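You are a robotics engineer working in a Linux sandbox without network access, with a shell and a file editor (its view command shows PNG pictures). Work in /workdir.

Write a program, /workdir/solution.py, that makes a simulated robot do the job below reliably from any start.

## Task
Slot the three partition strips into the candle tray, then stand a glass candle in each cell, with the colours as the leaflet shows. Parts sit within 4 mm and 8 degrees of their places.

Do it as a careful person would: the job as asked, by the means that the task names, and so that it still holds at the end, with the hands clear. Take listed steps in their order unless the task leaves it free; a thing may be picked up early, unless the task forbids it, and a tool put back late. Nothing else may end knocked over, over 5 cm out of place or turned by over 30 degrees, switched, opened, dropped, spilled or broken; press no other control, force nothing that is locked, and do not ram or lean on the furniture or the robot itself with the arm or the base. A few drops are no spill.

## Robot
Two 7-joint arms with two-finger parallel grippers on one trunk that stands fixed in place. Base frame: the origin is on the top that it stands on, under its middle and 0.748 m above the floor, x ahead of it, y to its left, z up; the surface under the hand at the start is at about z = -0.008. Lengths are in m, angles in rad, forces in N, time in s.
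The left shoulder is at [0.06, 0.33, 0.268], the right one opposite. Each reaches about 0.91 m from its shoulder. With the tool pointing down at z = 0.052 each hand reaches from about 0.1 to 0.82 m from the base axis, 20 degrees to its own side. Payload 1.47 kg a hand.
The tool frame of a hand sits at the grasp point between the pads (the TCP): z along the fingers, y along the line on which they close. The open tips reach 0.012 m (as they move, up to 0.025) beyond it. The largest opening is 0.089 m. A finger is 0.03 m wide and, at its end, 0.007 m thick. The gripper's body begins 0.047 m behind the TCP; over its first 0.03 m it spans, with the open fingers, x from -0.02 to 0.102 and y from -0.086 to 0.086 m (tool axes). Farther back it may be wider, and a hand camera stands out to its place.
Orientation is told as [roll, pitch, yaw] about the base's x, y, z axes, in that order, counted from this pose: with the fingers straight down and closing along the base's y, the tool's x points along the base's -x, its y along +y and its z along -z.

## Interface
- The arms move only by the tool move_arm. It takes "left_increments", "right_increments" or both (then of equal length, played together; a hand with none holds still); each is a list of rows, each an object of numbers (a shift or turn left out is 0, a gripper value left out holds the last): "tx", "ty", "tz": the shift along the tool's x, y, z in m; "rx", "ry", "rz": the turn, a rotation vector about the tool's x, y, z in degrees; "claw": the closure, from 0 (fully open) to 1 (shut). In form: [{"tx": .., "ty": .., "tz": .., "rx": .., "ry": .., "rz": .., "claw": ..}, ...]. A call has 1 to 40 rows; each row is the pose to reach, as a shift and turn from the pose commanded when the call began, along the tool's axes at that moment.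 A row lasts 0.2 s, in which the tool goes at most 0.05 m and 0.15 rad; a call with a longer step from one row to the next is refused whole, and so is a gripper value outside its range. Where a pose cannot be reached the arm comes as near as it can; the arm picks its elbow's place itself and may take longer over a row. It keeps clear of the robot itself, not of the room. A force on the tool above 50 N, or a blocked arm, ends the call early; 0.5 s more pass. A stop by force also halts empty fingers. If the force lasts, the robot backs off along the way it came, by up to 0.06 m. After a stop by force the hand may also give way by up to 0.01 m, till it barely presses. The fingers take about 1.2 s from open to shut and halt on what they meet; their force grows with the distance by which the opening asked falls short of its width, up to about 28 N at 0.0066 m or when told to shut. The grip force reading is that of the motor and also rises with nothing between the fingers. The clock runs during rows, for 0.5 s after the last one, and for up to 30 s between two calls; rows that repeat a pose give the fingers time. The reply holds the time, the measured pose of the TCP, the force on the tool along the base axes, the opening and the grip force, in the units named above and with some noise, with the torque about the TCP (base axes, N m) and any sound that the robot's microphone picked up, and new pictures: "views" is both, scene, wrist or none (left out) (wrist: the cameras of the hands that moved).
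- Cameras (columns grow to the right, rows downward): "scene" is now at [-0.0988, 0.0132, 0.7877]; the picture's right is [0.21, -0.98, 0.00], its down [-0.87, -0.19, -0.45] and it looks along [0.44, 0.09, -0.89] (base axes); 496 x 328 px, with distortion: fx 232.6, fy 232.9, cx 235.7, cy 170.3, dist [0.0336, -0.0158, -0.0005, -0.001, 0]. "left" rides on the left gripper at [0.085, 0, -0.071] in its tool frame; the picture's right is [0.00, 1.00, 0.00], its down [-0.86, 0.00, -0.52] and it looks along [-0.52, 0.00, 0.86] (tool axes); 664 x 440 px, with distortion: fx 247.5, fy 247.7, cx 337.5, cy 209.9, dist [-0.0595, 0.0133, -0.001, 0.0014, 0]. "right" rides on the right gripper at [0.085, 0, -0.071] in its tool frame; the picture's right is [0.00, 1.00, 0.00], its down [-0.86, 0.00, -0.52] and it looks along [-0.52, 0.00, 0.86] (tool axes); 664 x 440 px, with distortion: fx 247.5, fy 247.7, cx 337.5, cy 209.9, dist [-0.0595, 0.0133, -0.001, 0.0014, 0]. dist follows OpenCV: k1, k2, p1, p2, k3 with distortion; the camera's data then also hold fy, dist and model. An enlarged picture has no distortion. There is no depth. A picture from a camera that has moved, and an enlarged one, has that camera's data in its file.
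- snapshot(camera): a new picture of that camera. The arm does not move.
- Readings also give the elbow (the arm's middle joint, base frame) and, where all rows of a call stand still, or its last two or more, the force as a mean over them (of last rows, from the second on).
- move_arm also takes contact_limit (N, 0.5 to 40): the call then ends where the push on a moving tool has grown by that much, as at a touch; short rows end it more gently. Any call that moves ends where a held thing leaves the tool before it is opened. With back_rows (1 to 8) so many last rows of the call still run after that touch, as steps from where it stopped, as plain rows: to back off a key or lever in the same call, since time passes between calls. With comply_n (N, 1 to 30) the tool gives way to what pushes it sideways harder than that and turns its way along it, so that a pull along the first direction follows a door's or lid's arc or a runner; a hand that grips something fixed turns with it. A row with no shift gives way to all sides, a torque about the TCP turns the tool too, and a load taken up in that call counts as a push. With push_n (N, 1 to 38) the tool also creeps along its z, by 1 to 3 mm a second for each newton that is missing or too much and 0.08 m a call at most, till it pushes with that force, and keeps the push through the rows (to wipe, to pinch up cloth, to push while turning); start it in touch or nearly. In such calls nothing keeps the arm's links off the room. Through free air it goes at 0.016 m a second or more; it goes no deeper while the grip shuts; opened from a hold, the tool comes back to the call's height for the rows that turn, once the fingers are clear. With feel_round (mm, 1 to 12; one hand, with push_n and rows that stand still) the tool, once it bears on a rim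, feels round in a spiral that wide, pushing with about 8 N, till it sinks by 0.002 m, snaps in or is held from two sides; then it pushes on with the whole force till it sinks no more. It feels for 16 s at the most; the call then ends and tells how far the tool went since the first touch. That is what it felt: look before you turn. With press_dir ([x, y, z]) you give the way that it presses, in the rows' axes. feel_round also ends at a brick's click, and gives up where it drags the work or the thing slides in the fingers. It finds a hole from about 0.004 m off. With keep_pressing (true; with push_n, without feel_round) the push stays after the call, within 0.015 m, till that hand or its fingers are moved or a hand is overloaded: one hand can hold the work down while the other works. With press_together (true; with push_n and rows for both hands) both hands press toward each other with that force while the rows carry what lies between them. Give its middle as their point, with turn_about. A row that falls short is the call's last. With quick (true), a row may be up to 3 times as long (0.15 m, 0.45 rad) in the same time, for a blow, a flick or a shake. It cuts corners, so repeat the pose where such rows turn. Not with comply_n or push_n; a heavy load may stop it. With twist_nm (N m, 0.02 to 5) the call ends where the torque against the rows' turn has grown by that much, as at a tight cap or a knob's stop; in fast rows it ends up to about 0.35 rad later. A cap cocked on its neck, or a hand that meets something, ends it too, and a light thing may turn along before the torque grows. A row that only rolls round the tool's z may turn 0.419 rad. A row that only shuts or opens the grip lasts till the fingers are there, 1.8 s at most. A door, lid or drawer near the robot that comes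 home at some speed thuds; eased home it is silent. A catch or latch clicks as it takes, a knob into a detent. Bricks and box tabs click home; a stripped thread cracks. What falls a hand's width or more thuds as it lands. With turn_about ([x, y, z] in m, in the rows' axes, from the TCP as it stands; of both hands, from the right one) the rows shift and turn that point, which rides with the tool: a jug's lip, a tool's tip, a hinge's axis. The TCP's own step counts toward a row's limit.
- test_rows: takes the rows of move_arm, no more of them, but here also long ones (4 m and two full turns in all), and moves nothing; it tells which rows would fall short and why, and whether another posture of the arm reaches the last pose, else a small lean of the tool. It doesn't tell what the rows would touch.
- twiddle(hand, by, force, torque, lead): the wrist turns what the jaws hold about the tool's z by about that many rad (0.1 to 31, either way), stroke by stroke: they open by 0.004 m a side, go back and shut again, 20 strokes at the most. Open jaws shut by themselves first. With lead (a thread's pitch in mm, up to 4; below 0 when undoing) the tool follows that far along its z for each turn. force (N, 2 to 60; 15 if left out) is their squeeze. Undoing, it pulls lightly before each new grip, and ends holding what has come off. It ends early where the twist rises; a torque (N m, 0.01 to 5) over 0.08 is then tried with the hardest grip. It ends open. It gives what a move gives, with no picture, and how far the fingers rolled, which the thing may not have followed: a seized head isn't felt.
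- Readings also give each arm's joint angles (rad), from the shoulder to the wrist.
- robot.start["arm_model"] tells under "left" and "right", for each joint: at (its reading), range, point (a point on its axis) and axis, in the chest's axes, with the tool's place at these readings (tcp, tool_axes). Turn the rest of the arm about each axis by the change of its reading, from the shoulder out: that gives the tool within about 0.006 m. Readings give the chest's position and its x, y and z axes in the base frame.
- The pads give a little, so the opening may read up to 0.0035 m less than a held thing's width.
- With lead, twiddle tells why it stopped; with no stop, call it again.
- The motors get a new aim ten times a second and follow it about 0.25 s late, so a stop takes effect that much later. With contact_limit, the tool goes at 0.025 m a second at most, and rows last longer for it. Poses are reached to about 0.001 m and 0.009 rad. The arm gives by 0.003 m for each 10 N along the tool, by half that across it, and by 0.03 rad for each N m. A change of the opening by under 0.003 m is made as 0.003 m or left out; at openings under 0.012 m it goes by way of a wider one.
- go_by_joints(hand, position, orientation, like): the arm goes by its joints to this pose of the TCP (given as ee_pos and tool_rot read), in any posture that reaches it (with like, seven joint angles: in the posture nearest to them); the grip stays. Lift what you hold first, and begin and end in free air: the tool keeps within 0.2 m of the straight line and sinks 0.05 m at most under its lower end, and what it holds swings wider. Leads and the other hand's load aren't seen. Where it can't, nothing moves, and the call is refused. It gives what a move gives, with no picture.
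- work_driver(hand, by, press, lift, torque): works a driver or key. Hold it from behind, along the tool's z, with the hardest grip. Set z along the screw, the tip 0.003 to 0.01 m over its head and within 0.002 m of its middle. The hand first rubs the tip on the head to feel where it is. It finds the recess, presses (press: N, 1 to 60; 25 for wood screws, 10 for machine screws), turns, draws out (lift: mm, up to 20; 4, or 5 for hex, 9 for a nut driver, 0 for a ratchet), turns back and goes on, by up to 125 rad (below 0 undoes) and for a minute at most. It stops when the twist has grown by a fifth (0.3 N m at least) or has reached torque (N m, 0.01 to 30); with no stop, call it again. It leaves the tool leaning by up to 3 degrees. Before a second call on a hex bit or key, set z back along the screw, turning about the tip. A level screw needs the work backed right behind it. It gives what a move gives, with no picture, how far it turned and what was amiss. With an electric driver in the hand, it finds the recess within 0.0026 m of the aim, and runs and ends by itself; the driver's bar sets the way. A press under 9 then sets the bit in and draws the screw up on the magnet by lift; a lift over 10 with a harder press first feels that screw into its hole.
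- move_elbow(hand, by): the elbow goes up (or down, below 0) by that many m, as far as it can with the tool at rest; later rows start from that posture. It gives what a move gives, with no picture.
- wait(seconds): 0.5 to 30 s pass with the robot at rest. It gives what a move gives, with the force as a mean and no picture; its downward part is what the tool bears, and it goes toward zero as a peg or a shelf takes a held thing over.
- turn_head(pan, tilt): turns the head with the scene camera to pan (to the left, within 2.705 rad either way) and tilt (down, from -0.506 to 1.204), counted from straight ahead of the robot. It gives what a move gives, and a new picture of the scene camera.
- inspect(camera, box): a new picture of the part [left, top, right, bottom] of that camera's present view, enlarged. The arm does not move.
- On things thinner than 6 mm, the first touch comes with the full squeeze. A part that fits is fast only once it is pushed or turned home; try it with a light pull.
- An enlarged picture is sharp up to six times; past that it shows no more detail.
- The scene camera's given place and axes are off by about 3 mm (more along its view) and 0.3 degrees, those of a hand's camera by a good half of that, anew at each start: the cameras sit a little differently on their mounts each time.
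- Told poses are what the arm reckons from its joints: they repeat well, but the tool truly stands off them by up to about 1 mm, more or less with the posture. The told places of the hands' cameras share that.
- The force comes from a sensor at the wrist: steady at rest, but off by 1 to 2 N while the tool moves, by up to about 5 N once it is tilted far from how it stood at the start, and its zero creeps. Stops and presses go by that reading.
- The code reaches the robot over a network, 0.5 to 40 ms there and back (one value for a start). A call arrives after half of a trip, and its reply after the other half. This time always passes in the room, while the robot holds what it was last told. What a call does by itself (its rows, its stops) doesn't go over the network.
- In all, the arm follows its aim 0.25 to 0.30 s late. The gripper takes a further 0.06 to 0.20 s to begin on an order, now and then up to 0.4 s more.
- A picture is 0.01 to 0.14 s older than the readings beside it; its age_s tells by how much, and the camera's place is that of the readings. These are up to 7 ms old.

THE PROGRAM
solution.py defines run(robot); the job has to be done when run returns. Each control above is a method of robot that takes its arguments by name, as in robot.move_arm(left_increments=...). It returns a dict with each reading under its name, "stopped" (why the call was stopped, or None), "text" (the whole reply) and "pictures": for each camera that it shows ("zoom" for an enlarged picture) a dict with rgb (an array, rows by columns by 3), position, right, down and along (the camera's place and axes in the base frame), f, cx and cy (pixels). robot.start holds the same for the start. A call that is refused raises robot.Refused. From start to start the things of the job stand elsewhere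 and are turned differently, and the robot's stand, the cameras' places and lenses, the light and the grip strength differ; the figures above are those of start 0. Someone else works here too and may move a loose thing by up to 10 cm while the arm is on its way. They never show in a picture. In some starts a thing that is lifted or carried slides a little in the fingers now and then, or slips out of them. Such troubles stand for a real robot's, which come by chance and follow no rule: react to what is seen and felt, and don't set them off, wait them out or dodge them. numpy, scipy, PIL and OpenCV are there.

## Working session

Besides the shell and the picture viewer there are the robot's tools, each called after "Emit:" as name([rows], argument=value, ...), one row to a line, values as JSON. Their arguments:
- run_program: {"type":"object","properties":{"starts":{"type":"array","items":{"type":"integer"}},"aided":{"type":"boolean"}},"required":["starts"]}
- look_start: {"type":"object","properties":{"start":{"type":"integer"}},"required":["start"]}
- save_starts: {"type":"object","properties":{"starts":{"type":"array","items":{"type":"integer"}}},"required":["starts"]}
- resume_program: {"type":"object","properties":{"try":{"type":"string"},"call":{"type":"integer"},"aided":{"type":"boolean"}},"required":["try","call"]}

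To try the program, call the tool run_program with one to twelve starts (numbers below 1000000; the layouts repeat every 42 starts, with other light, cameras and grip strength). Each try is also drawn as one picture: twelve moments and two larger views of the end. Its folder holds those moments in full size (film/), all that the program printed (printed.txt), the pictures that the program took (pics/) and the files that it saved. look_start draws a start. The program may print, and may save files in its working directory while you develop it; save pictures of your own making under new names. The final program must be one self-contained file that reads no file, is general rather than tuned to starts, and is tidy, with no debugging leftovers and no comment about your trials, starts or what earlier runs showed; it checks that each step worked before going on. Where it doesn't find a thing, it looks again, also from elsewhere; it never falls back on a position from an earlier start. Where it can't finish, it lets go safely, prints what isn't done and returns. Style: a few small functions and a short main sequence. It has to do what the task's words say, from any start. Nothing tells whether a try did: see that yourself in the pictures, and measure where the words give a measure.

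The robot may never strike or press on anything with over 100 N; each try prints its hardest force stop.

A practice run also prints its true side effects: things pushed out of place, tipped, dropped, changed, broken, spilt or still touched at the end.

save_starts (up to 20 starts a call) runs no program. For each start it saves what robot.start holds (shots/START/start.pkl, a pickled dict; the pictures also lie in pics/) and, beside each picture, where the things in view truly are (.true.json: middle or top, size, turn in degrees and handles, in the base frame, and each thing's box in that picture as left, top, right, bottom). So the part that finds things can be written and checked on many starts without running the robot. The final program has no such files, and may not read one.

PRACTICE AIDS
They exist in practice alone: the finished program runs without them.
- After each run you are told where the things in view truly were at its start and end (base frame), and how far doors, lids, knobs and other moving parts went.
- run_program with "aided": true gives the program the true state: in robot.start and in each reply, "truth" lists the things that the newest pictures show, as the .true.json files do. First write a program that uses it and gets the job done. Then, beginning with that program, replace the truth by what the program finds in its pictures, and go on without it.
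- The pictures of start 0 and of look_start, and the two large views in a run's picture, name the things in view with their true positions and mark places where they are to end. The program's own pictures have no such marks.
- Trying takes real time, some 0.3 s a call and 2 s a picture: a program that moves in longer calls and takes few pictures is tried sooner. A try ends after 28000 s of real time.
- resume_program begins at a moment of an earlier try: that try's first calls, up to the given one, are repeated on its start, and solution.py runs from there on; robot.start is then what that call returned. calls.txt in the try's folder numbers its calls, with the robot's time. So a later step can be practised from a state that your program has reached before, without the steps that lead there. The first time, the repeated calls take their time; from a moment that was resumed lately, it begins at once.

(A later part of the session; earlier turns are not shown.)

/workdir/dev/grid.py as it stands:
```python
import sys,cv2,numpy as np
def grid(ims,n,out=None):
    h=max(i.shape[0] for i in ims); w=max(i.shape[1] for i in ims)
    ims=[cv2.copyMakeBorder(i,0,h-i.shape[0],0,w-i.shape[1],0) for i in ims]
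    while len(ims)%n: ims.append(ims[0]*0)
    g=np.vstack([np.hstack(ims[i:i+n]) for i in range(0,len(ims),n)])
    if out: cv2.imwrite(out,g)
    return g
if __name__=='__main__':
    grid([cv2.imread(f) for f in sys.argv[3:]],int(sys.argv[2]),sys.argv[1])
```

View /workdir/view/a.png

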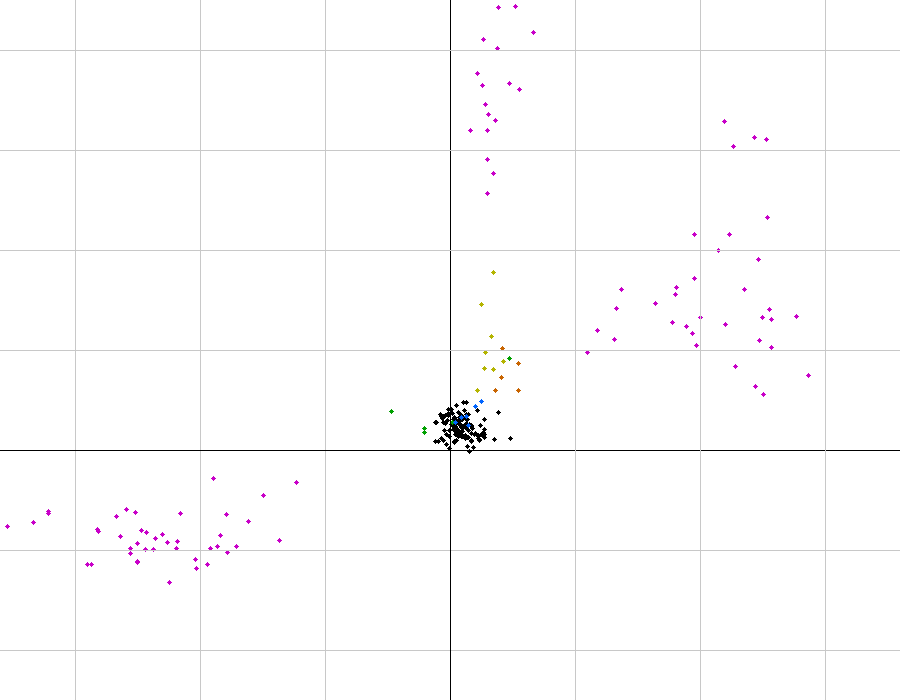

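Emit:
run_program(starts=[5,14,20,23,29], aided=true)

```text
start 5: the program ran to its end; ended at 70 s after 60 calls; force stops 0; side effects: none; picture: runs/010_start5/film.png
truly, at the start (base frame, m): candle tray middle [0.277, -0.022, 0.019], turned -92.0 degrees; long partition strip middle [0.324, 0.199, 0.029], turned -92.0 degrees; short partition strip middle [0.238, 0.202, 0.029], turned -92.0 degrees; short partition strip middle [0.281, 0.201, 0.029], turned -92.0 degrees; glass candle middle [0.021, -0.197, 0.035], turned 76.0 degrees; glass candle middle [0.129, 0.03, 0.035], turned -88.0 degrees; glass candle middle [0.191, -0.254, 0.035], turned -74.0 degrees; glass candle middle [0.277, -0.287, 0.035], turned -144.0 degrees; glass candle middle [0.393, -0.096, 0.035], turned -110.0 degrees; glass candle middle [0.389, -0.317, 0.035], turned 40.0 degrees; leaflet middle [0.593, -0.153, 0.129], turned -98.0 degrees; partition strip carton middle [0.692, -0.551, 0.073], turned -88.0 degrees
truly, at the end (base frame, m): candle tray middle [0.277, -0.022, 0.019], turned -92.0 degrees; long partition strip middle [0.324, 0.199, 0.029], turned -92.0 degrees; short partition strip middle [0.238, 0.202, 0.029], turned -92.0 degrees; short partition strip middle [0.281, 0.201, 0.029], turned -92.0 degrees; glass candle middle [0.021, -0.197, 0.035], turned 76.0 degrees; glass candle middle [0.129, 0.03, 0.035], turned -88.0 degrees; glass candle middle [0.191, -0.254, 0.035], turned -74.0 degrees; glass candle middle [0.277, -0.287, 0.035], turned -144.0 degrees; glass candle middle [0.393, -0.096, 0.035], turned -110.0 degrees; glass candle middle [0.389, -0.317, 0.035], turned 40.0 degrees; leaflet middle [0.593, -0.153, 0.129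], turned -98.0 degrees
real 53.37027883529663

start 14: the program ran to its end; ended at 73 s after 61 calls; force stops 0; side effects: none; picture: runs/010_start14/film.png
truly, at the start (base frame, m): candle tray middle [0.262, 0.011, 0.019], turned -91.0 degrees; long partition strip middle [0.28, 0.24, 0.029], turned -84.0 degrees; short partition strip middle [0.196, 0.231, 0.029], turned -84.0 degrees; short partition strip middle [0.238, 0.236, 0.029], turned -84.0 degrees; glass candle middle [0.239, -0.154, 0.035], turned 105.0 degrees; glass candle middle [0.396, 0.029, 0.035], turned 142.0 degrees; glass candle middle [0.415, -0.054, 0.035], turned 7.0 degrees; glass candle middle [0.131, -0.101, 0.035], turned -11.0 degrees; glass candle middle [0.153, 0.212, 0.035], turned 180.0 degrees; glass candle middle [0.233, -0.265, 0.035], turned 1.0 degrees; leaflet middle [0.604, -0.022, 0.133], turned -98.0 degrees
truly, at the end (base frame, m): candle tray middle [0.262, 0.011, 0.019], turned -91.0 degrees; long partition strip middle [0.28, 0.24, 0.029], turned -84.0 degrees; short partition strip middle [0.196, 0.231, 0.029], turned -84.0 degrees; short partition strip middle [0.238, 0.236, 0.029], turned -84.0 degrees; glass candle middle [0.239, -0.154, 0.035], turned 105.0 degrees; glass candle middle [0.396, 0.029, 0.035], turned 142.0 degrees; glass candle middle [0.415, -0.054, 0.035], turned 7.0 degrees; glass candle middle [0.131, -0.101, 0.035], turned -11.0 degrees; glass candle middle [0.153, 0.212, 0.035], turned 180.0 degrees; glass candle middle [0.233, -0.265, 0.035], turned 1.0 degrees; leaflet middle [0.604, -0.022, 0.133], turned -98.0 degrees
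real 55.964285135269165

start 20: the program ran to its end; ended at 66 s after 59 calls; force stops 0; side effects: none; picture: runs/010_start20/film.png
truly, at the start (base frame, m): candle tray middle [0.263, -0.029, 0.013], turned -115.0 degrees; long partition strip middle [0.309, 0.232, 0.023], turned -89.0 degrees; short partition strip middle [0.229, 0.231, 0.023], turned -89.0 degrees; short partition strip middle [0.269, 0.232, 0.023], turned -89.0 degrees; glass candle middle [0.109, -0.189, 0.028], turned -134.0 degrees; glass candle middle [0.233, -0.199, 0.028], turned 150.0 degrees; glass candle middle [0.119, 0.016, 0.028], turned -83.0 degrees; glass candle middle [0.414, 0.094, 0.028], turned -79.0 degrees; glass candle middle [0.253, -0.362, 0.028], turned -5.0 degrees; glass candle middle [0.301, -0.278, 0.028], turned -99.0 degrees; leaflet middle [0.599, 0.05, 0.131], turned -86.0 degrees; partition strip carton middle [0.722, -0.496, 0.064], turned -85.0 degrees
truly, at the end (base frame, m): candle tray middle [0.263, -0.029, 0.013], turned -115.0 degrees; long partition strip middle [0.309, 0.232, 0.023], turned -89.0 degrees; short partition strip middle [0.229, 0.231, 0.023], turned -89.0 degrees; short partition strip middle [0.269, 0.232, 0.023], turned -89.0 degrees; glass candle middle [0.109, -0.189, 0.028], turned -134.0 degrees; glass candle middle [0.233, -0.199, 0.028], turned 150.0 degrees; glass candle middle [0.119, 0.016, 0.028], turned -83.0 degrees; glass candle middle [0.414, 0.094, 0.028], turned -79.0 degrees; glass candle middle [0.253, -0.362, 0.028], turned -5.0 degrees; glass candle middle [0.301, -0.278, 0.028], turned -99.0 degrees; leaflet middle [0.599, 0.05, 0.131], turned -86.0 degrees
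real 52.54581046104431

start 23: the program ran to its end; ended at 68 s after 59 calls; force stops 0; side effects: none; picture: runs/010_start23/film.png
truly, at the start (base frame, m): candle tray middle [0.224, -0.053, 0.017], turned 96.0 degrees; long partition strip middle [0.269, 0.231, 0.027], turned -83.0 degrees; short partition strip middle [0.194, 0.222, 0.027], turned -83.0 degrees; short partition strip middle [0.231, 0.226, 0.027], turned -83.0 degrees; glass candle middle [0.468, -0.265, 0.031], turned 137.0 degrees; glass candle middle [0.439, -0.028, 0.031], turned -153.0 degrees; glass candle middle [0.301, -0.243, 0.031], turned 163.0 degrees; glass candle middle [0.155, 0.082, 0.031], turned -99.0 degrees; glass candle middle [0.236, -0.296, 0.031], turned -74.0 degrees; glass candle middle [0.348, -0.354, 0.031], turned 29.0 degrees; leaflet middle [0.586, 0.073, 0.135], turned -82.0 degrees; partition strip carton middle [0.756, -0.451, 0.067], turned -79.0 degrees
truly, at the end (base frame, m): candle tray middle [0.224, -0.053, 0.017], turned 96.0 degrees; long partition strip middle [0.269, 0.231, 0.027], turned -83.0 degrees; short partition strip middle [0.194, 0.222, 0.027], turned -83.0 degrees; short partition strip middle [0.231, 0.226, 0.027], turned -83.0 degrees; glass candle middle [0.468, -0.265, 0.031], turned 137.0 degrees; glass candle middle [0.439, -0.028, 0.031], turned -153.0 degrees; glass candle middle [0.301, -0.243, 0.031], turned 163.0 degrees; glass candle middle [0.155, 0.082, 0.031], turned -99.0 degrees; glass candle middle [0.236, -0.296, 0.031], turned -74.0 degrees; glass candle middle [0.348, -0.354, 0.031], turned 29.0 degrees; leaflet middle [0.586, 0.073, 0.135], turned -82.0 degrees
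real 52.810481786727905

start 29: the program ran to its end; ended at 69 s after 60 calls; force stops 0; side effects: none; picture: runs/010_start29/film.png
truly, at the start (base frame, m): candle tray middle [0.263, -0.057, 0.019], turned -92.0 degrees; long partition strip middle [0.293, 0.216, 0.029], turned -86.0 degrees; short partition strip middle [0.213, 0.21, 0.029], turned -86.0 degrees; short partition strip middle [0.253, 0.213, 0.029], turned -86.0 degrees; glass candle middle [0.258, -0.271, 0.034], turned 123.0 degrees; glass candle middle [0.116, -0.133, 0.034], turned -41.0 degrees; glass candle middle [0.438, -0.211, 0.034], turned -94.0 degrees; glass candle middle [0.43, -0.089, 0.034], turned 151.0 degrees; glass candle middle [0.106, -0.048, 0.034], turned 34.0 degrees; glass candle middle [0.389, 0.005, 0.034], turned -27.0 degrees; leaflet middle [0.605, -0.041, 0.13], turned -91.0 degrees
truly, at the end (base frame, m): candle tray middle [0.263, -0.057, 0.019], turned -92.0 degrees; long partition strip middle [0.293, 0.216, 0.029], turned -86.0 degrees; short partition strip middle [0.213, 0.21, 0.029], turned -86.0 degrees; short partition strip middle [0.253, 0.213, 0.029], turned -86.0 degrees; glass candle middle [0.258, -0.271, 0.034], turned 123.0 degrees; glass candle middle [0.116, -0.133, 0.034], turned -41.0 degrees; glass candle middle [0.438, -0.211, 0.034], turned -94.0 degrees; glass candle middle [0.43, -0.089, 0.034], turned 151.0 degrees; glass candle middle [0.106, -0.048, 0.034], turned 34.0 degrees; glass candle middle [0.389, 0.005, 0.034], turned -27.0 degrees; leaflet middle [0.605, -0.041, 0.13], turned -91.0 degrees
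real 53.69422435760498
```

```bash
cd /workdir && ls -la . dev runs view | head -120
```

```text
.:
total 56
drwxr-xr-x  8 agent agent  4096 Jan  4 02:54 .
drwxr-xr-x 22 root  root   4096 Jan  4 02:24 ..
drwxr-xr-x  2 agent agent  4096 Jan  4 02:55 dev
drwxr-xr-x  2 agent agent  4096 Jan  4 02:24 pics
drwxr-xr-x 21 agent agent  4096 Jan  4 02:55 runs
drwxr-xr-x 32 agent agent  4096 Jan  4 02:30 shots
-rw-r--r--  1 agent agent 19676 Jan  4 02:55 solution.py
drwxr-xr-x  3 agent agent  4096 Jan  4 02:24 start0
drwxr-xr-x  2 agent agent  4096 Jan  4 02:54 view

dev:
total 88
drwxr-xr-x 2 agent agent 4096 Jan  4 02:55 .
drwxr-xr-x 8 agent agent 4096 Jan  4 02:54 ..
-rw-r--r-- 1 agent agent 6358 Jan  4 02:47 aided.py
-rw-r--r-- 1 agent agent 3008 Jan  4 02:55 aidedcal.py
-rw-r--r-- 1 agent agent 1328 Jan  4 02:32 common.py
-rw-r--r-- 1 agent agent  456 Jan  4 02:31 grid.py
-rw-r--r-- 1 agent agent 1830 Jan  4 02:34 kin.py
-rw-r--r-- 1 agent agent  901 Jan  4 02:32 leaf.py
-rw-r--r-- 1 agent agent 1045 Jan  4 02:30 mont.py
-rw-r--r-- 1 agent agent 2314 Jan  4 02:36 ov.py
-rw-r--r-- 1 agent agent 9569 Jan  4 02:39 p1_arms.py
-rw-r--r-- 1 agent agent 2462 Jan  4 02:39 p2_things.py
-rw-r--r-- 1 agent agent 4637 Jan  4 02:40 p3_plan.py
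-rw-r--r-- 1 agent agent 1913 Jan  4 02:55 t_col.py
-rw-r--r-- 1 agent agent  554 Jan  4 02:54 t_fing.py
-rw-r--r-- 1 agent agent  522 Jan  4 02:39 t_plan.py
-rw-r--r-- 1 agent agent 1369 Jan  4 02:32 xlib.py
-rw-r--r-- 1 agent agent  494 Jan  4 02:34 zero.py

runs:
total 84
drwxr-xr-x 21 agent agent 4096 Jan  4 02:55 .
drwxr-xr-x  8 agent agent 4096 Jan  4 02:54 ..
drwxr-xr-x  3 agent agent 4096 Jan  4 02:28 002_start1
drwxr-xr-x  4 agent agent 4096 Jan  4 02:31 004_start0
drwxr-xr-x  4 agent agent 4096 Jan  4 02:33 005_start0
drwxr-xr-x  4 agent agent 4096 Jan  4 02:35 006_start15
drwxr-xr-x  4 agent agent 4096 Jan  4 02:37 007_start1
drwxr-xr-x  4 agent agent 4096 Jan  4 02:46 008_start0
drwxr-xr-x  4 agent agent 4096 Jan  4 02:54 009_start1
drwxr-xr-x  4 agent agent 4096 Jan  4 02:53 009_start12
drwxr-xr-x  4 agent agent 4096 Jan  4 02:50 009_start15
drwxr-xr-x  4 agent agent 4096 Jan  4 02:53 009_start16
drwxr-xr-x  4 agent agent 4096 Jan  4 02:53 009_start18
drwxr-xr-x  4 agent agent 4096 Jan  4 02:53 009_start3
drwxr-xr-x  4 agent agent 4096 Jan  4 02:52 009_start7
drwxr-xr-x  4 agent agent 4096 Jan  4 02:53 009_start8
drwxr-xr-x  4 agent agent 4096 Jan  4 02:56 010_start14
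drwxr-xr-x  4 agent agent 4096 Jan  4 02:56 010_start20
drwxr-xr-x  4 agent agent 4096 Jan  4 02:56 010_start23
drwxr-xr-x  4 agent agent 4096 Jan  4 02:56 010_start29
drwxr-xr-x  4 agent agent 4096 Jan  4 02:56 010_start5

view:
total 9044
drwxr-xr-x 2 agent agent    4096 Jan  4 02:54 .
drwxr-xr-x 8 agent agent    4096 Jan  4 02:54 ..
-rw-r--r-- 1 agent agent   24968 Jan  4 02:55 a.png
-rw-r--r-- 1 agent agent 1212442 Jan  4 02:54 b.png
-rw-r--r-- 1 agent agent 2981331 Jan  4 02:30 m0.png
-rw-r--r-- 1 agent agent 3060386 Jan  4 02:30 m12.png
-rw-r--r-- 1 agent agent 1502566 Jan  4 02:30 m24.png
-rw-r--r-- 1 agent agent  457975 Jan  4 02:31 z.png
```

```bash
cd /workdir && cat dev/p1_arms.py
```

```text
"""Packs the candle tray: the long strip, the two short ones, then six candles."""
from dataclasses import dataclass, replace
from itertools import product

import cv2
import numpy as np
from scipy import ndimage, optimize
from scipy.spatial.transform import Rotation

# Sizes of the pack at scale 1, in m. Its true scale is measured.
TRAY = np.array([0.181, 0.1256, 0.0383])
WALL, FLOOR, PITCH = 0.0088, 0.004, 0.0555
STRIP_LENGTH = {"long": 0.171, "short": 0.1157}
STRIP_THICK, STRIP_HIGH = 0.003, 0.0462
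RACK_PITCH, RACK_FLOOR = 0.040, 0.006
RADIUS, CANDLE_HIGH = 0.0241, 0.0683

# The robot's build.
SIDE = {"left": 1.0, "right": -1.0}
UPPER_ARM = np.array([0.0525, 0, 0.293])
FOREARM = np.array([-0.0775, 0, 0.3425])
WRIST = np.array([-0.076, 0, 0.2468])
JOINT_MIN = np.array([-3.054, -2.024, -3.054, -0.052, -3.054, -1.658, -3.054])
JOINT_MAX = np.array([3.054, 2.059, 3.054, 3.159, 3.054, 3.106, 3.054])
PARKED = np.array([2.0, 0.0, -2.6, 1.8, 0.0, 1.34, 0.0])
DOWN = np.diag([-1.0, 1.0, -1.0])
UP = np.array([0.0, 0.0, 1.0])
OPEN = 0.089


class Setback(Exception):
    """A step did not work; the program looks again and retries."""


# ---------------------------------------------------------------- kinematics

def rz(angle):
    c, s, o = np.cos(angle), np.sin(angle), np.zeros(np.shape(angle))
    return np.stack([c, -s, o, s, c, o, o, o, o + 1], -1).reshape(o.shape + (3, 3))


def ry(angle):
    c, s, o = np.cos(angle), np.sin(angle), np.zeros(np.shape(angle))
    return np.stack([c, o, s, o, o + 1, o, -s, o, c], -1).reshape(o.shape + (3, 3))


def wrap(angle, period=2 * np.pi):
    return (angle + period / 2) % period - period / 2


def norm(vectors):
    return np.linalg.norm(vectors, axis=-1)


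def level(heading):
    """Axes of a tool that points down, its camera's side toward the heading."""
    return rz(heading + np.pi) @ DOWN


def other(hand):
    return "left" if hand == "right" else "right"


def shoulder(hand):
    return np.array([0.06, 0.33 * SIDE[hand], 0.268])


def link_frames(hand, q):
    """Origin and axes of links 2 to 6 and of the tool, for one or many postures."""
    turn = -SIDE[hand]
    r2 = rz(turn * q[..., 0]) @ ry(q[..., 1])
    r3 = r2 @ rz(turn * q[..., 2])
    r4 = r3 @ ry(q[..., 3])
    r5 = r4 @ rz(turn * q[..., 4])
    r6 = r5 @ ry(q[..., 5])
    elbow = shoulder(hand) + r3 @ UPPER_ARM
    wrist = elbow + r4 @ FOREARM
    tool = wrist + r6 @ WRIST, r6 @ rz(turn * q[..., 6] + np.pi)
    base = np.broadcast_to(shoulder(hand), elbow.shape)
    return [(base, r2), (base, r3), (elbow, r4), (wrist, r5), (wrist, r6), tool]


def postures(hand, tcp, axes):
    """Elbow-up joint angles that reach a tool pose, sampled over the last joint."""
    turn, q7 = -SIDE[hand], np.linspace(-2.9, 2.9, 59)
    r6 = axes @ rz(-turn * q7 - np.pi)
    back = (shoulder(hand) - tcp) @ r6 + WRIST
    a, b = norm(UPPER_ARM), norm(FOREARM)
    bend = np.arctan2(UPPER_ARM[0], UPPER_ARM[2]) - np.arctan2(FOREARM[0], FOREARM[2])
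    found = []
    with np.errstate(invalid="ignore"):
        q4 = np.arccos((norm(back) ** 2 - a * a - b * b) / (2 * a * b)) + bend
        back4 = -FOREARM - ry(-q4) @ UPPER_ARM
        for elbow, lean in product((1, -1), (1, -1)):
            q6 = elbow * np.arccos(back4[:, 2] / norm(back[:, ::2])) - np.arctan2(back[:, 0], back[:, 2])
            back5 = np.einsum("nij,nj->ni", ry(q6), back)
            q5 = np.arctan2(0, back4[:, 0]) - np.arctan2(back5[:, 1], back5[:, 0])
            r3 = r6 @ ry(-q6) @ rz(-q5) @ ry(-q4)
            q1 = np.arctan2(lean * r3[:, 1, 2], lean * r3[:, 0, 2])
            q3 = np.arctan2(lean * r3[:, 2, 1], -lean * r3[:, 2, 0])
            q2 = lean * np.arccos(r3[:, 2, 2])
            found.append(np.c_[turn * q1, q2, turn * q3, q4, wrap(turn * q5), wrap(q6), q7])
    q = np.vstack(found)
    q = q[((q > JOINT_MIN + 0.04) & (q < JOINT_MAX - 0.04)).all(1)]
    return q[(abs(q[:, 1]) < 1.5) & (abs(q[:, 2]) < 1.6) & (abs(q[:, 4]) < 1.8) & (q[:, 3] > 0.7)]


def beads(*corners):
    """Spheres (x, y, z, radius) strung along a polyline."""
    corners = np.array(corners, float)
    return np.vstack([np.linspace(a, b, int(norm((b - a)[:3]) / a[3]) + 1, endpoint=False)
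                      for a, b in zip(corners, corners[1:])] + [corners[-1:]])


LINK_SHAPES = [
    beads((0, 0.075, 0, 0.05), (0, 0.075, 0.13, 0.05)),
    beads((0, 0, 0.17, 0.05), (0.0525, 0, 0.293, 0.052)),
    beads((0, -0.07, 0, 0.05), (-0.0775, -0.06, 0.1, 0.046), (-0.0775, 0, 0.12, 0.046), (-0.0775, 0, 0.24, 0.042)),
    beads((0, -0.06, -0.07, 0.03), (0, -0.05, 0, 0.04)),
    beads((0, 0, 0, 0.04), (-0.076, 0, -0.01, 0.04), (-0.076, 0, 0.1, 0.04)),
]


def hand_shape(opening):
    """Spheres round the gripper, its camera and its knuckles, in the tool's axes."""
    half = np.vstack([beads((0, 0.02, -0.12, 0.038), (0, 0.02, -0.085, 0.038)),
                      beads((0.05, 0.008, -0.085, 0.024), (0.083, 0.008, -0.083, 0.024)),
                      beads((0, 0.048 + opening / 4, -0.06, 0.017), (0, opening / 2 + 0.006, -0.026, 0.015))])
    return np.vstack([half, half * [1, -1, 1, 1]])


def arm_spheres(hand, q, tool_shape):
    """Centres (posture, sphere, xyz) and radii of the spheres that cover an arm."""
    shapes = [s * [1, -SIDE[hand], 1, 1] for s in LINK_SHAPES] + [tool_shape]
    centres = [origin[:, None] + s[:, :3] @ axes.transpose(0, 2, 1)
               for s, (origin, axes) in zip(shapes, link_frames(hand, q))]
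    return np.concatenate(centres, 1), np.concatenate(shapes)[:, 3]


def rod_distance(points, a, b):
    a, way = np.array(a), np.subtract(b, a)
    return norm(points - a - np.clip((points - a) @ way / (way @ way), 0, 1)[..., None] * way)


def box_distance(points, top, yaw, size):
    beyond = abs((points - top + UP * size[2] / 2) @ rz(yaw)) - np.array(size) / 2
    return norm(np.maximum(beyond, 0)) + np.minimum(beyond.max(-1), 0)


def body_gap(hand, centres, radii):
    """Least gap of each posture to the head's mast, the parked arm and its own column."""
    own, far = shoulder(hand), shoulder(other(hand))
    gap = np.min([rod_distance(centres, (0, 0, 0), (0, 0, 0.035)) - 0.05,
                  box_distance(centres, np.array([-0.02, 0, 0.1]), 0.0, (0.17, 0.055, 0.06)),
                  rod_distance(centres, (0, 0, 0.09), (-0.165, 0, 0.79)) - 0.024,
                  rod_distance(centres, far * [1, 1, 0], far + 0.32 * UP) - 0.055], 0) - radii
    skip = len(LINK_SHAPES[0])
    column = rod_distance(centres[:, skip:], own * [1, 1, 0], own) - 0.05 - radii[skip:]
    return np.minimum(gap.min(1), column.min(1))


# -------------------------------------------------------------------- motion

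class Arms:
    """The robot's controls, spoken to in poses of the base frame."""

    def __init__(self, robot):
        self.robot, self.now = robot, robot.start
        self.aim = {hand: self.pose(hand) for hand in SIDE}

    def pose(self, hand):
        turn = Rotation.from_euler("xyz", self.now[hand + "_tool_rot"])
        return np.array(self.now[hand + "_ee_pos"]), turn.as_matrix() @ DOWN

    def joints(self, hand):
        return np.array(self.now[hand + "_joint angles"])

    def opening(self, hand):
        return self.now[hand + "_gripper_width"]

    def force(self, hand):
        return np.array(self.now[hand + "_contact_force"])

    def arrived(self, hand, reply, tcp, axes):
        """Takes in a move's reply and tells whether the hand got to its aim."""
        self.now = reply
        at, turned = self.pose(hand)
        there = not reply["stopped"] and norm(at - tcp) < 0.003 and abs(turned - axes).max() < 0.025
        self.aim[hand] = (tcp, axes) if there else (at, turned)
        return there

    def rows(self, hand, tcp, axes, step):
        start, start_axes = self.aim[hand]
        shift = (tcp - start) @ start_axes
        turn = Rotation.from_matrix(start_axes.T @ axes).as_rotvec(degrees=True)
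        count = min(39, int(max(norm(shift) / step, norm(turn) / 7)) + 1)
        return [dict(zip(("tx", "ty", "tz", "rx", "ry", "rz"), (np.r_[shift, turn] * part).tolist()))
                for part in [*np.arange(1, count + 1) / count, 1.0]]

    def can_reach(self, hand, tcp, axes):
        reply = self.robot.test_rows(**{hand + "_increments": self.rows(hand, tcp, axes, 0.02)})
        return "fall short" not in reply["text"]

    def line(self, hand, tcp, axes, step=0.025, opening=None, **options):
        """Moves the tool in a straight line."""
        rows = self.rows(hand, tcp, axes, step)
        if opening is not None:
            rows[0]["claw"] = float(np.clip(1 - opening / OPEN, 0, 1))
        return self.arrived(hand, self.robot.move_arm(**{hand + "_increments": rows}, **options), tcp, axes)

    def shift(self, hand, by, **options):
        return self.line(hand, self.aim[hand][0] + by, self.aim[hand][1], **options)

    def jaws(self, hand, opening):
        row = {"claw": float(np.clip(1 - opening / OPEN, 0, 1))}
        self.now = self.robot.move_arm(**{hand + "_increments": [row]})
        return self.opening(hand)

    def hop(self, hand, q, pose=None):
        """Moves by the joints to a posture near by."""
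        tcp, axes = pose or link_frames(hand, q)[-1]
        angles = Rotation.from_matrix(axes @ DOWN).as_euler("xyz")
        try:
            reply = self.robot.go_by_joints(hand=hand, position=tcp.tolist(),
                                            orientation=angles.tolist(), like=q.tolist())
        except self.robot.Refused:
            return False
        return self.arrived(hand, reply, tcp, axes)
```

```bash
cd /workdir && cat dev/p2_things.py dev/p3_plan.py dev/common.py
```

```text
# -------------------------------------------------------------------- things
COLOURS = ("red", "yellow", "blue")
APPROACH_GAP, RELEASE_GAP = 0.022, 0.005
HOVER = 0.10

@dataclass(eq=False)
class Thing:
    """The tray, a strip ("long", "short") or a candle (its colour), by the middle of its top."""
    kind: str
    top: np.ndarray
    yaw: float = 0.0
    scale: float = 1.0

    @property
    def size(self):
        if self.kind in STRIP_LENGTH:
            return np.array([STRIP_LENGTH[self.kind], STRIP_THICK, STRIP_HIGH]) * self.scale
        return (TRAY if self.kind == "tray" else np.array([2 * RADIUS, 2 * RADIUS, CANDLE_HIGH])) * self.scale

    @property
    def width(self):
        return self.size[1]

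    def at(self, local):
        """Base-frame place of points given in the thing's own frame at scale 1."""
        return self.top + self.scale * np.asarray(local) @ rz(self.yaw).T

    def distance(self, points):
        if self.kind not in COLOURS:
            return box_distance(points, self.top, self.yaw, self.size)
        away = points - self.top
        beyond = np.stack([norm(away[..., :2]) - self.width / 2, away[..., 2]], -1)
        return norm(np.maximum(beyond, 0)) + np.minimum(beyond.max(-1), 0)

STEPS=[('long',0,0,0),('short',-.5,0,np.pi/2),('short',.5,0,np.pi/2),('yellow',0,.5,0),('red',-1,.5,0),('blue',1,.5,0),('yellow',0,-.5,0),('blue',-1,-.5,0),('red',1,-.5,0)]
def place_of(tray,st):
    k,x,y,a=st
    return Thing(k,tray.at([x*PITCH,y*PITCH,FLOOR-TRAY[2]+(STRIP_HIGH if k in STRIP_LENGTH else CANDLE_HIGH)]),tray.yaw+a,tray.scale)
class TScene:
    def __init__(s,T):
        s.refused=[]; s.bulk=[]; s.parts=[]; s.packed=[]; n=0
        for t in T:
            top=np.array([*t['centre'][:2],t['foot_top_z'][1]]); y=np.radians(t['yaw'])
            if t['name']=='candle tray': sc=t['size'][0]/TRAY[0]; s.tray=Thing('tray',top,y,sc); s.table=t['foot_top_z'][0]
            elif 'candle' in t['name']: s.parts.append(Thing(COLOURS[n%3],top,0.0,sc)); n+=1
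            elif t['name'].endswith('strip'): s.parts.append(Thing(t['name'].split()[0],top,y,sc))
            else: s.bulk.append((np.array([*top[:2],0.3]),y,(*t['size'][:2],0.6)))
    def things(s): return [s.tray]+s.parts+s.packed
    def bulk_distance(s,p): return np.min([np.ones(p.shape[:-1])]+[box_distance(p,*b) for b in s.bulk],0)
    def was_refused(s,h,p,R): return any(h==a and norm(p-b)<0.012 and abs(R-c).max()<0.1 for a,b,c in s.refused)


# ------------------------------------------------------------------ planning

@dataclass
class Grip:
    """A way to hold a part: where its top's middle is from the TCP, in level tool axes."""
    hand: str
    tilt: float
    offset: np.ndarray

    def pose(self, top, heading):
        return top - level(heading) @ self.offset, level(heading) @ ry(self.tilt)


def grips_for(part, hand, tilt):
    """A short strip is held beside its slot; a candle a little aside, to clear its neighbours."""
    pad, depth, aside = {"long": (0.014, 0.010, [0.0]),
                         "short": (0.014, 0.010, [-0.026, 0.026])}.get(part.kind, (0.015, 0.0075, [-0.005, 0.005]))
    return [Grip(hand, tilt, ry(tilt) @ UP * pad - np.array([x, 0, depth]) * part.scale) for x in aside]


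def penalty(gap, wanted):
    return np.maximum(1 - gap / wanted, 0) ** 2


def crowding(scene, hand, q, tool_shape):
    """Cost of each posture for coming near the robot's body and the things round it."""
    centres, radii = arm_spheres(hand, q, tool_shape)
    loose = np.min([centres[..., 2] - scene.table] + [t.distance(centres) for t in scene.things()], 0)
    return (4 * penalty(body_gap(hand, centres, radii), 0.035)
            + 4 * penalty((loose - radii).min(1), 0.012)
            + penalty((scene.bulk_distance(centres) - radii).min(1), 0.04))


def best_posture(scene, hand, tcp, axes, opening=OPEN):
    """Cost and joint angles of the easiest posture for a tool pose."""
    q = postures(hand, tcp, axes)
    if not len(q):
        return np.inf, None
    elbow_lean = link_frames(hand, q)[2][1][:, 2, 1]
    cost = (crowding(scene, hand, q, hand_shape(opening)) + 3 * elbow_lean ** 2 + 0.3 * q[:, 2] ** 2
            + 0.5 * penalty(np.minimum(q - JOINT_MIN, JOINT_MAX - q), 0.4).sum(1)
            + 0.3 * penalty(q[:, 3] - 0.7, 1.5) + 0.01 * q[:, 6] ** 2)
    return cost.min(), q[cost.argmin()]


def finger_gap(tcp, axes, opening, things):
    """Least gap between the ends of the fingers and the things beside them."""
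    corners = ((0.015, 0, 0.022), (0.015, 0.007, 0.022), (0.015, 0.007, 0.01), (0.008, 0.013, 0.014), (0, 0.013, 0.014))
    outline = np.array([(i * x, j * (opening / 2 + y), z) for i, j in product((1, -1), (1, -1)) for x, y, z in corners])
    return min([t.distance(tcp + outline @ axes.T).min() for t in things], default=1.0)


def headings(scene, grip, spot, opening):
    """(cost, heading) for each way to hold a part at a spot, the best first."""
    steps = 2 if spot.kind in STRIP_LENGTH else 24
    beside = [t for t in scene.things() if t.kind in COLOURS and norm((t.top - spot.top)[:2]) > 0.02]
    ranked = []
    for heading in spot.yaw + np.arange(steps) * 2 * np.pi / steps:
        tcp, axes = grip.pose(spot.top, heading)
        gap = finger_gap(tcp, axes, opening, beside)
        if gap > 0.002 and not scene.was_refused(grip.hand, tcp, axes):
            cost = best_posture(scene, grip.hand, tcp, axes, opening)[0] + 3 * penalty(gap, 0.012)
            ranked.append((cost, heading))
    return sorted(ranked) or [(np.inf, 0.0)]


def plan_transfer(scene, part, place):
    """Cost, grip and heading with which one hand best takes a part to a place."""
    best = np.inf, None, None
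    for tilt in (0.0, 0.25, -0.25, 0.5):
        if best[0] < 4 * abs(tilt):
            break
        for grip in (g for hand in SIDE for g in grips_for(part, hand, tilt)):
            cost, heading = headings(scene, grip, part, part.width + APPROACH_GAP)[0]
            if cost < best[0]:
                cost += headings(scene, grip, place, part.width + RELEASE_GAP)[0][0] + 4 * abs(tilt)
                best = min(best, (cost, grip, heading), key=lambda plan: plan[0])
    return best


def route(scene, hand, start, goal, tool_shape):
    """Postures that lead to the goal in short hops, drawing the arm in and up if need be."""
    def drawn_in(q, bend):
        return np.array([min(q[0] + q[2], 1.35), bend[0], 0, bend[1], 0, np.pi - sum(bend), q[6]])

    def spaced(corners, step):
        pace = np.array([1, 1, 1, 1, 0.5, 0.5, 0.3])
        return np.vstack([np.linspace(a, b, int(max(*abs(b - a) * pace, abs((b - a)[[0, 2]].sum())) / step) + 2)[1:]
                          for a, b in zip(corners, corners[1:])])

    ways = [[start, goal]]
    for bend in ((-0.4, 2.52), (-0.6, 2.25)):
        ways += [[start, drawn_in((start + goal) / 2, bend), goal],
                 [start, drawn_in(start, bend), drawn_in(goal, bend), goal]]
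    costs = [crowding(scene, hand, spaced(way, 0.06), tool_shape).max() + 0.1 * len(way) for way in ways]
    return spaced(ways[int(np.argmin(costs))], 1.25)
import pickle,json,numpy as np,cv2,sys,glob,os
sys.path.insert(0,'/workdir/dev')
from grid import grid
def load(s): return pickle.load(open(f'/workdir/shots/{s}/start.pkl','rb'))
def truth(s):
    T={}
    for c in ['scene','left','right']:
        for t in json.load(open(f'/workdir/shots/{s}/pics/000_{c}.true.json'))['things']:
            T[(t['name'],tuple(t['centre']))]=t
    return list(T.values())
def pic(path):
    p=json.load(open(path[:-4]+'.json')); p={k:(np.array(v) if isinstance(v,list) else v) for k,v in p.items()}
    p['rgb']=cv2.imread(path)[:,:,::-1].copy(); return p
def proj(p,P):
    R=np.array([p['right'],p['down'],p['along']]); q=(np.asarray(P,float)-p['position'])@R.T
    x=q[...,0]/q[...,2]; y=q[...,1]/q[...,2]
    k1,k2,p1,p2,k3=p.get('dist',np.zeros(5)); r2=x*x+y*y; g=1+k1*r2+k2*r2*r2
    return np.stack([p['f']*(x*g+2*p1*x*y+p2*(r2+2*x*x))+p['cx'],p.get('fy',p['f'])*(y*g+p1*(r2+2*y*y)+2*p2*x*y)+p['cy']],-1)
def ray(p,uv):
    K=np.array([[p['f'],0,p['cx']],[0,p.get('fy',p['f']),p['cy']],[0,0,1.]])
    n=cv2.undistortPoints(np.array(uv,float).reshape(-1,1,2),K,np.array(p.get('dist',np.zeros(5)),float)).reshape(-1,2)
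    return np.c_[n,np.ones(len(n))]@np.array([p['right'],p['down'],p['along']])
def onz(p,uv,z):
    d=ray(p,uv); return p['position']+d*((z-p['position'][2])/d[:,2:3])
```

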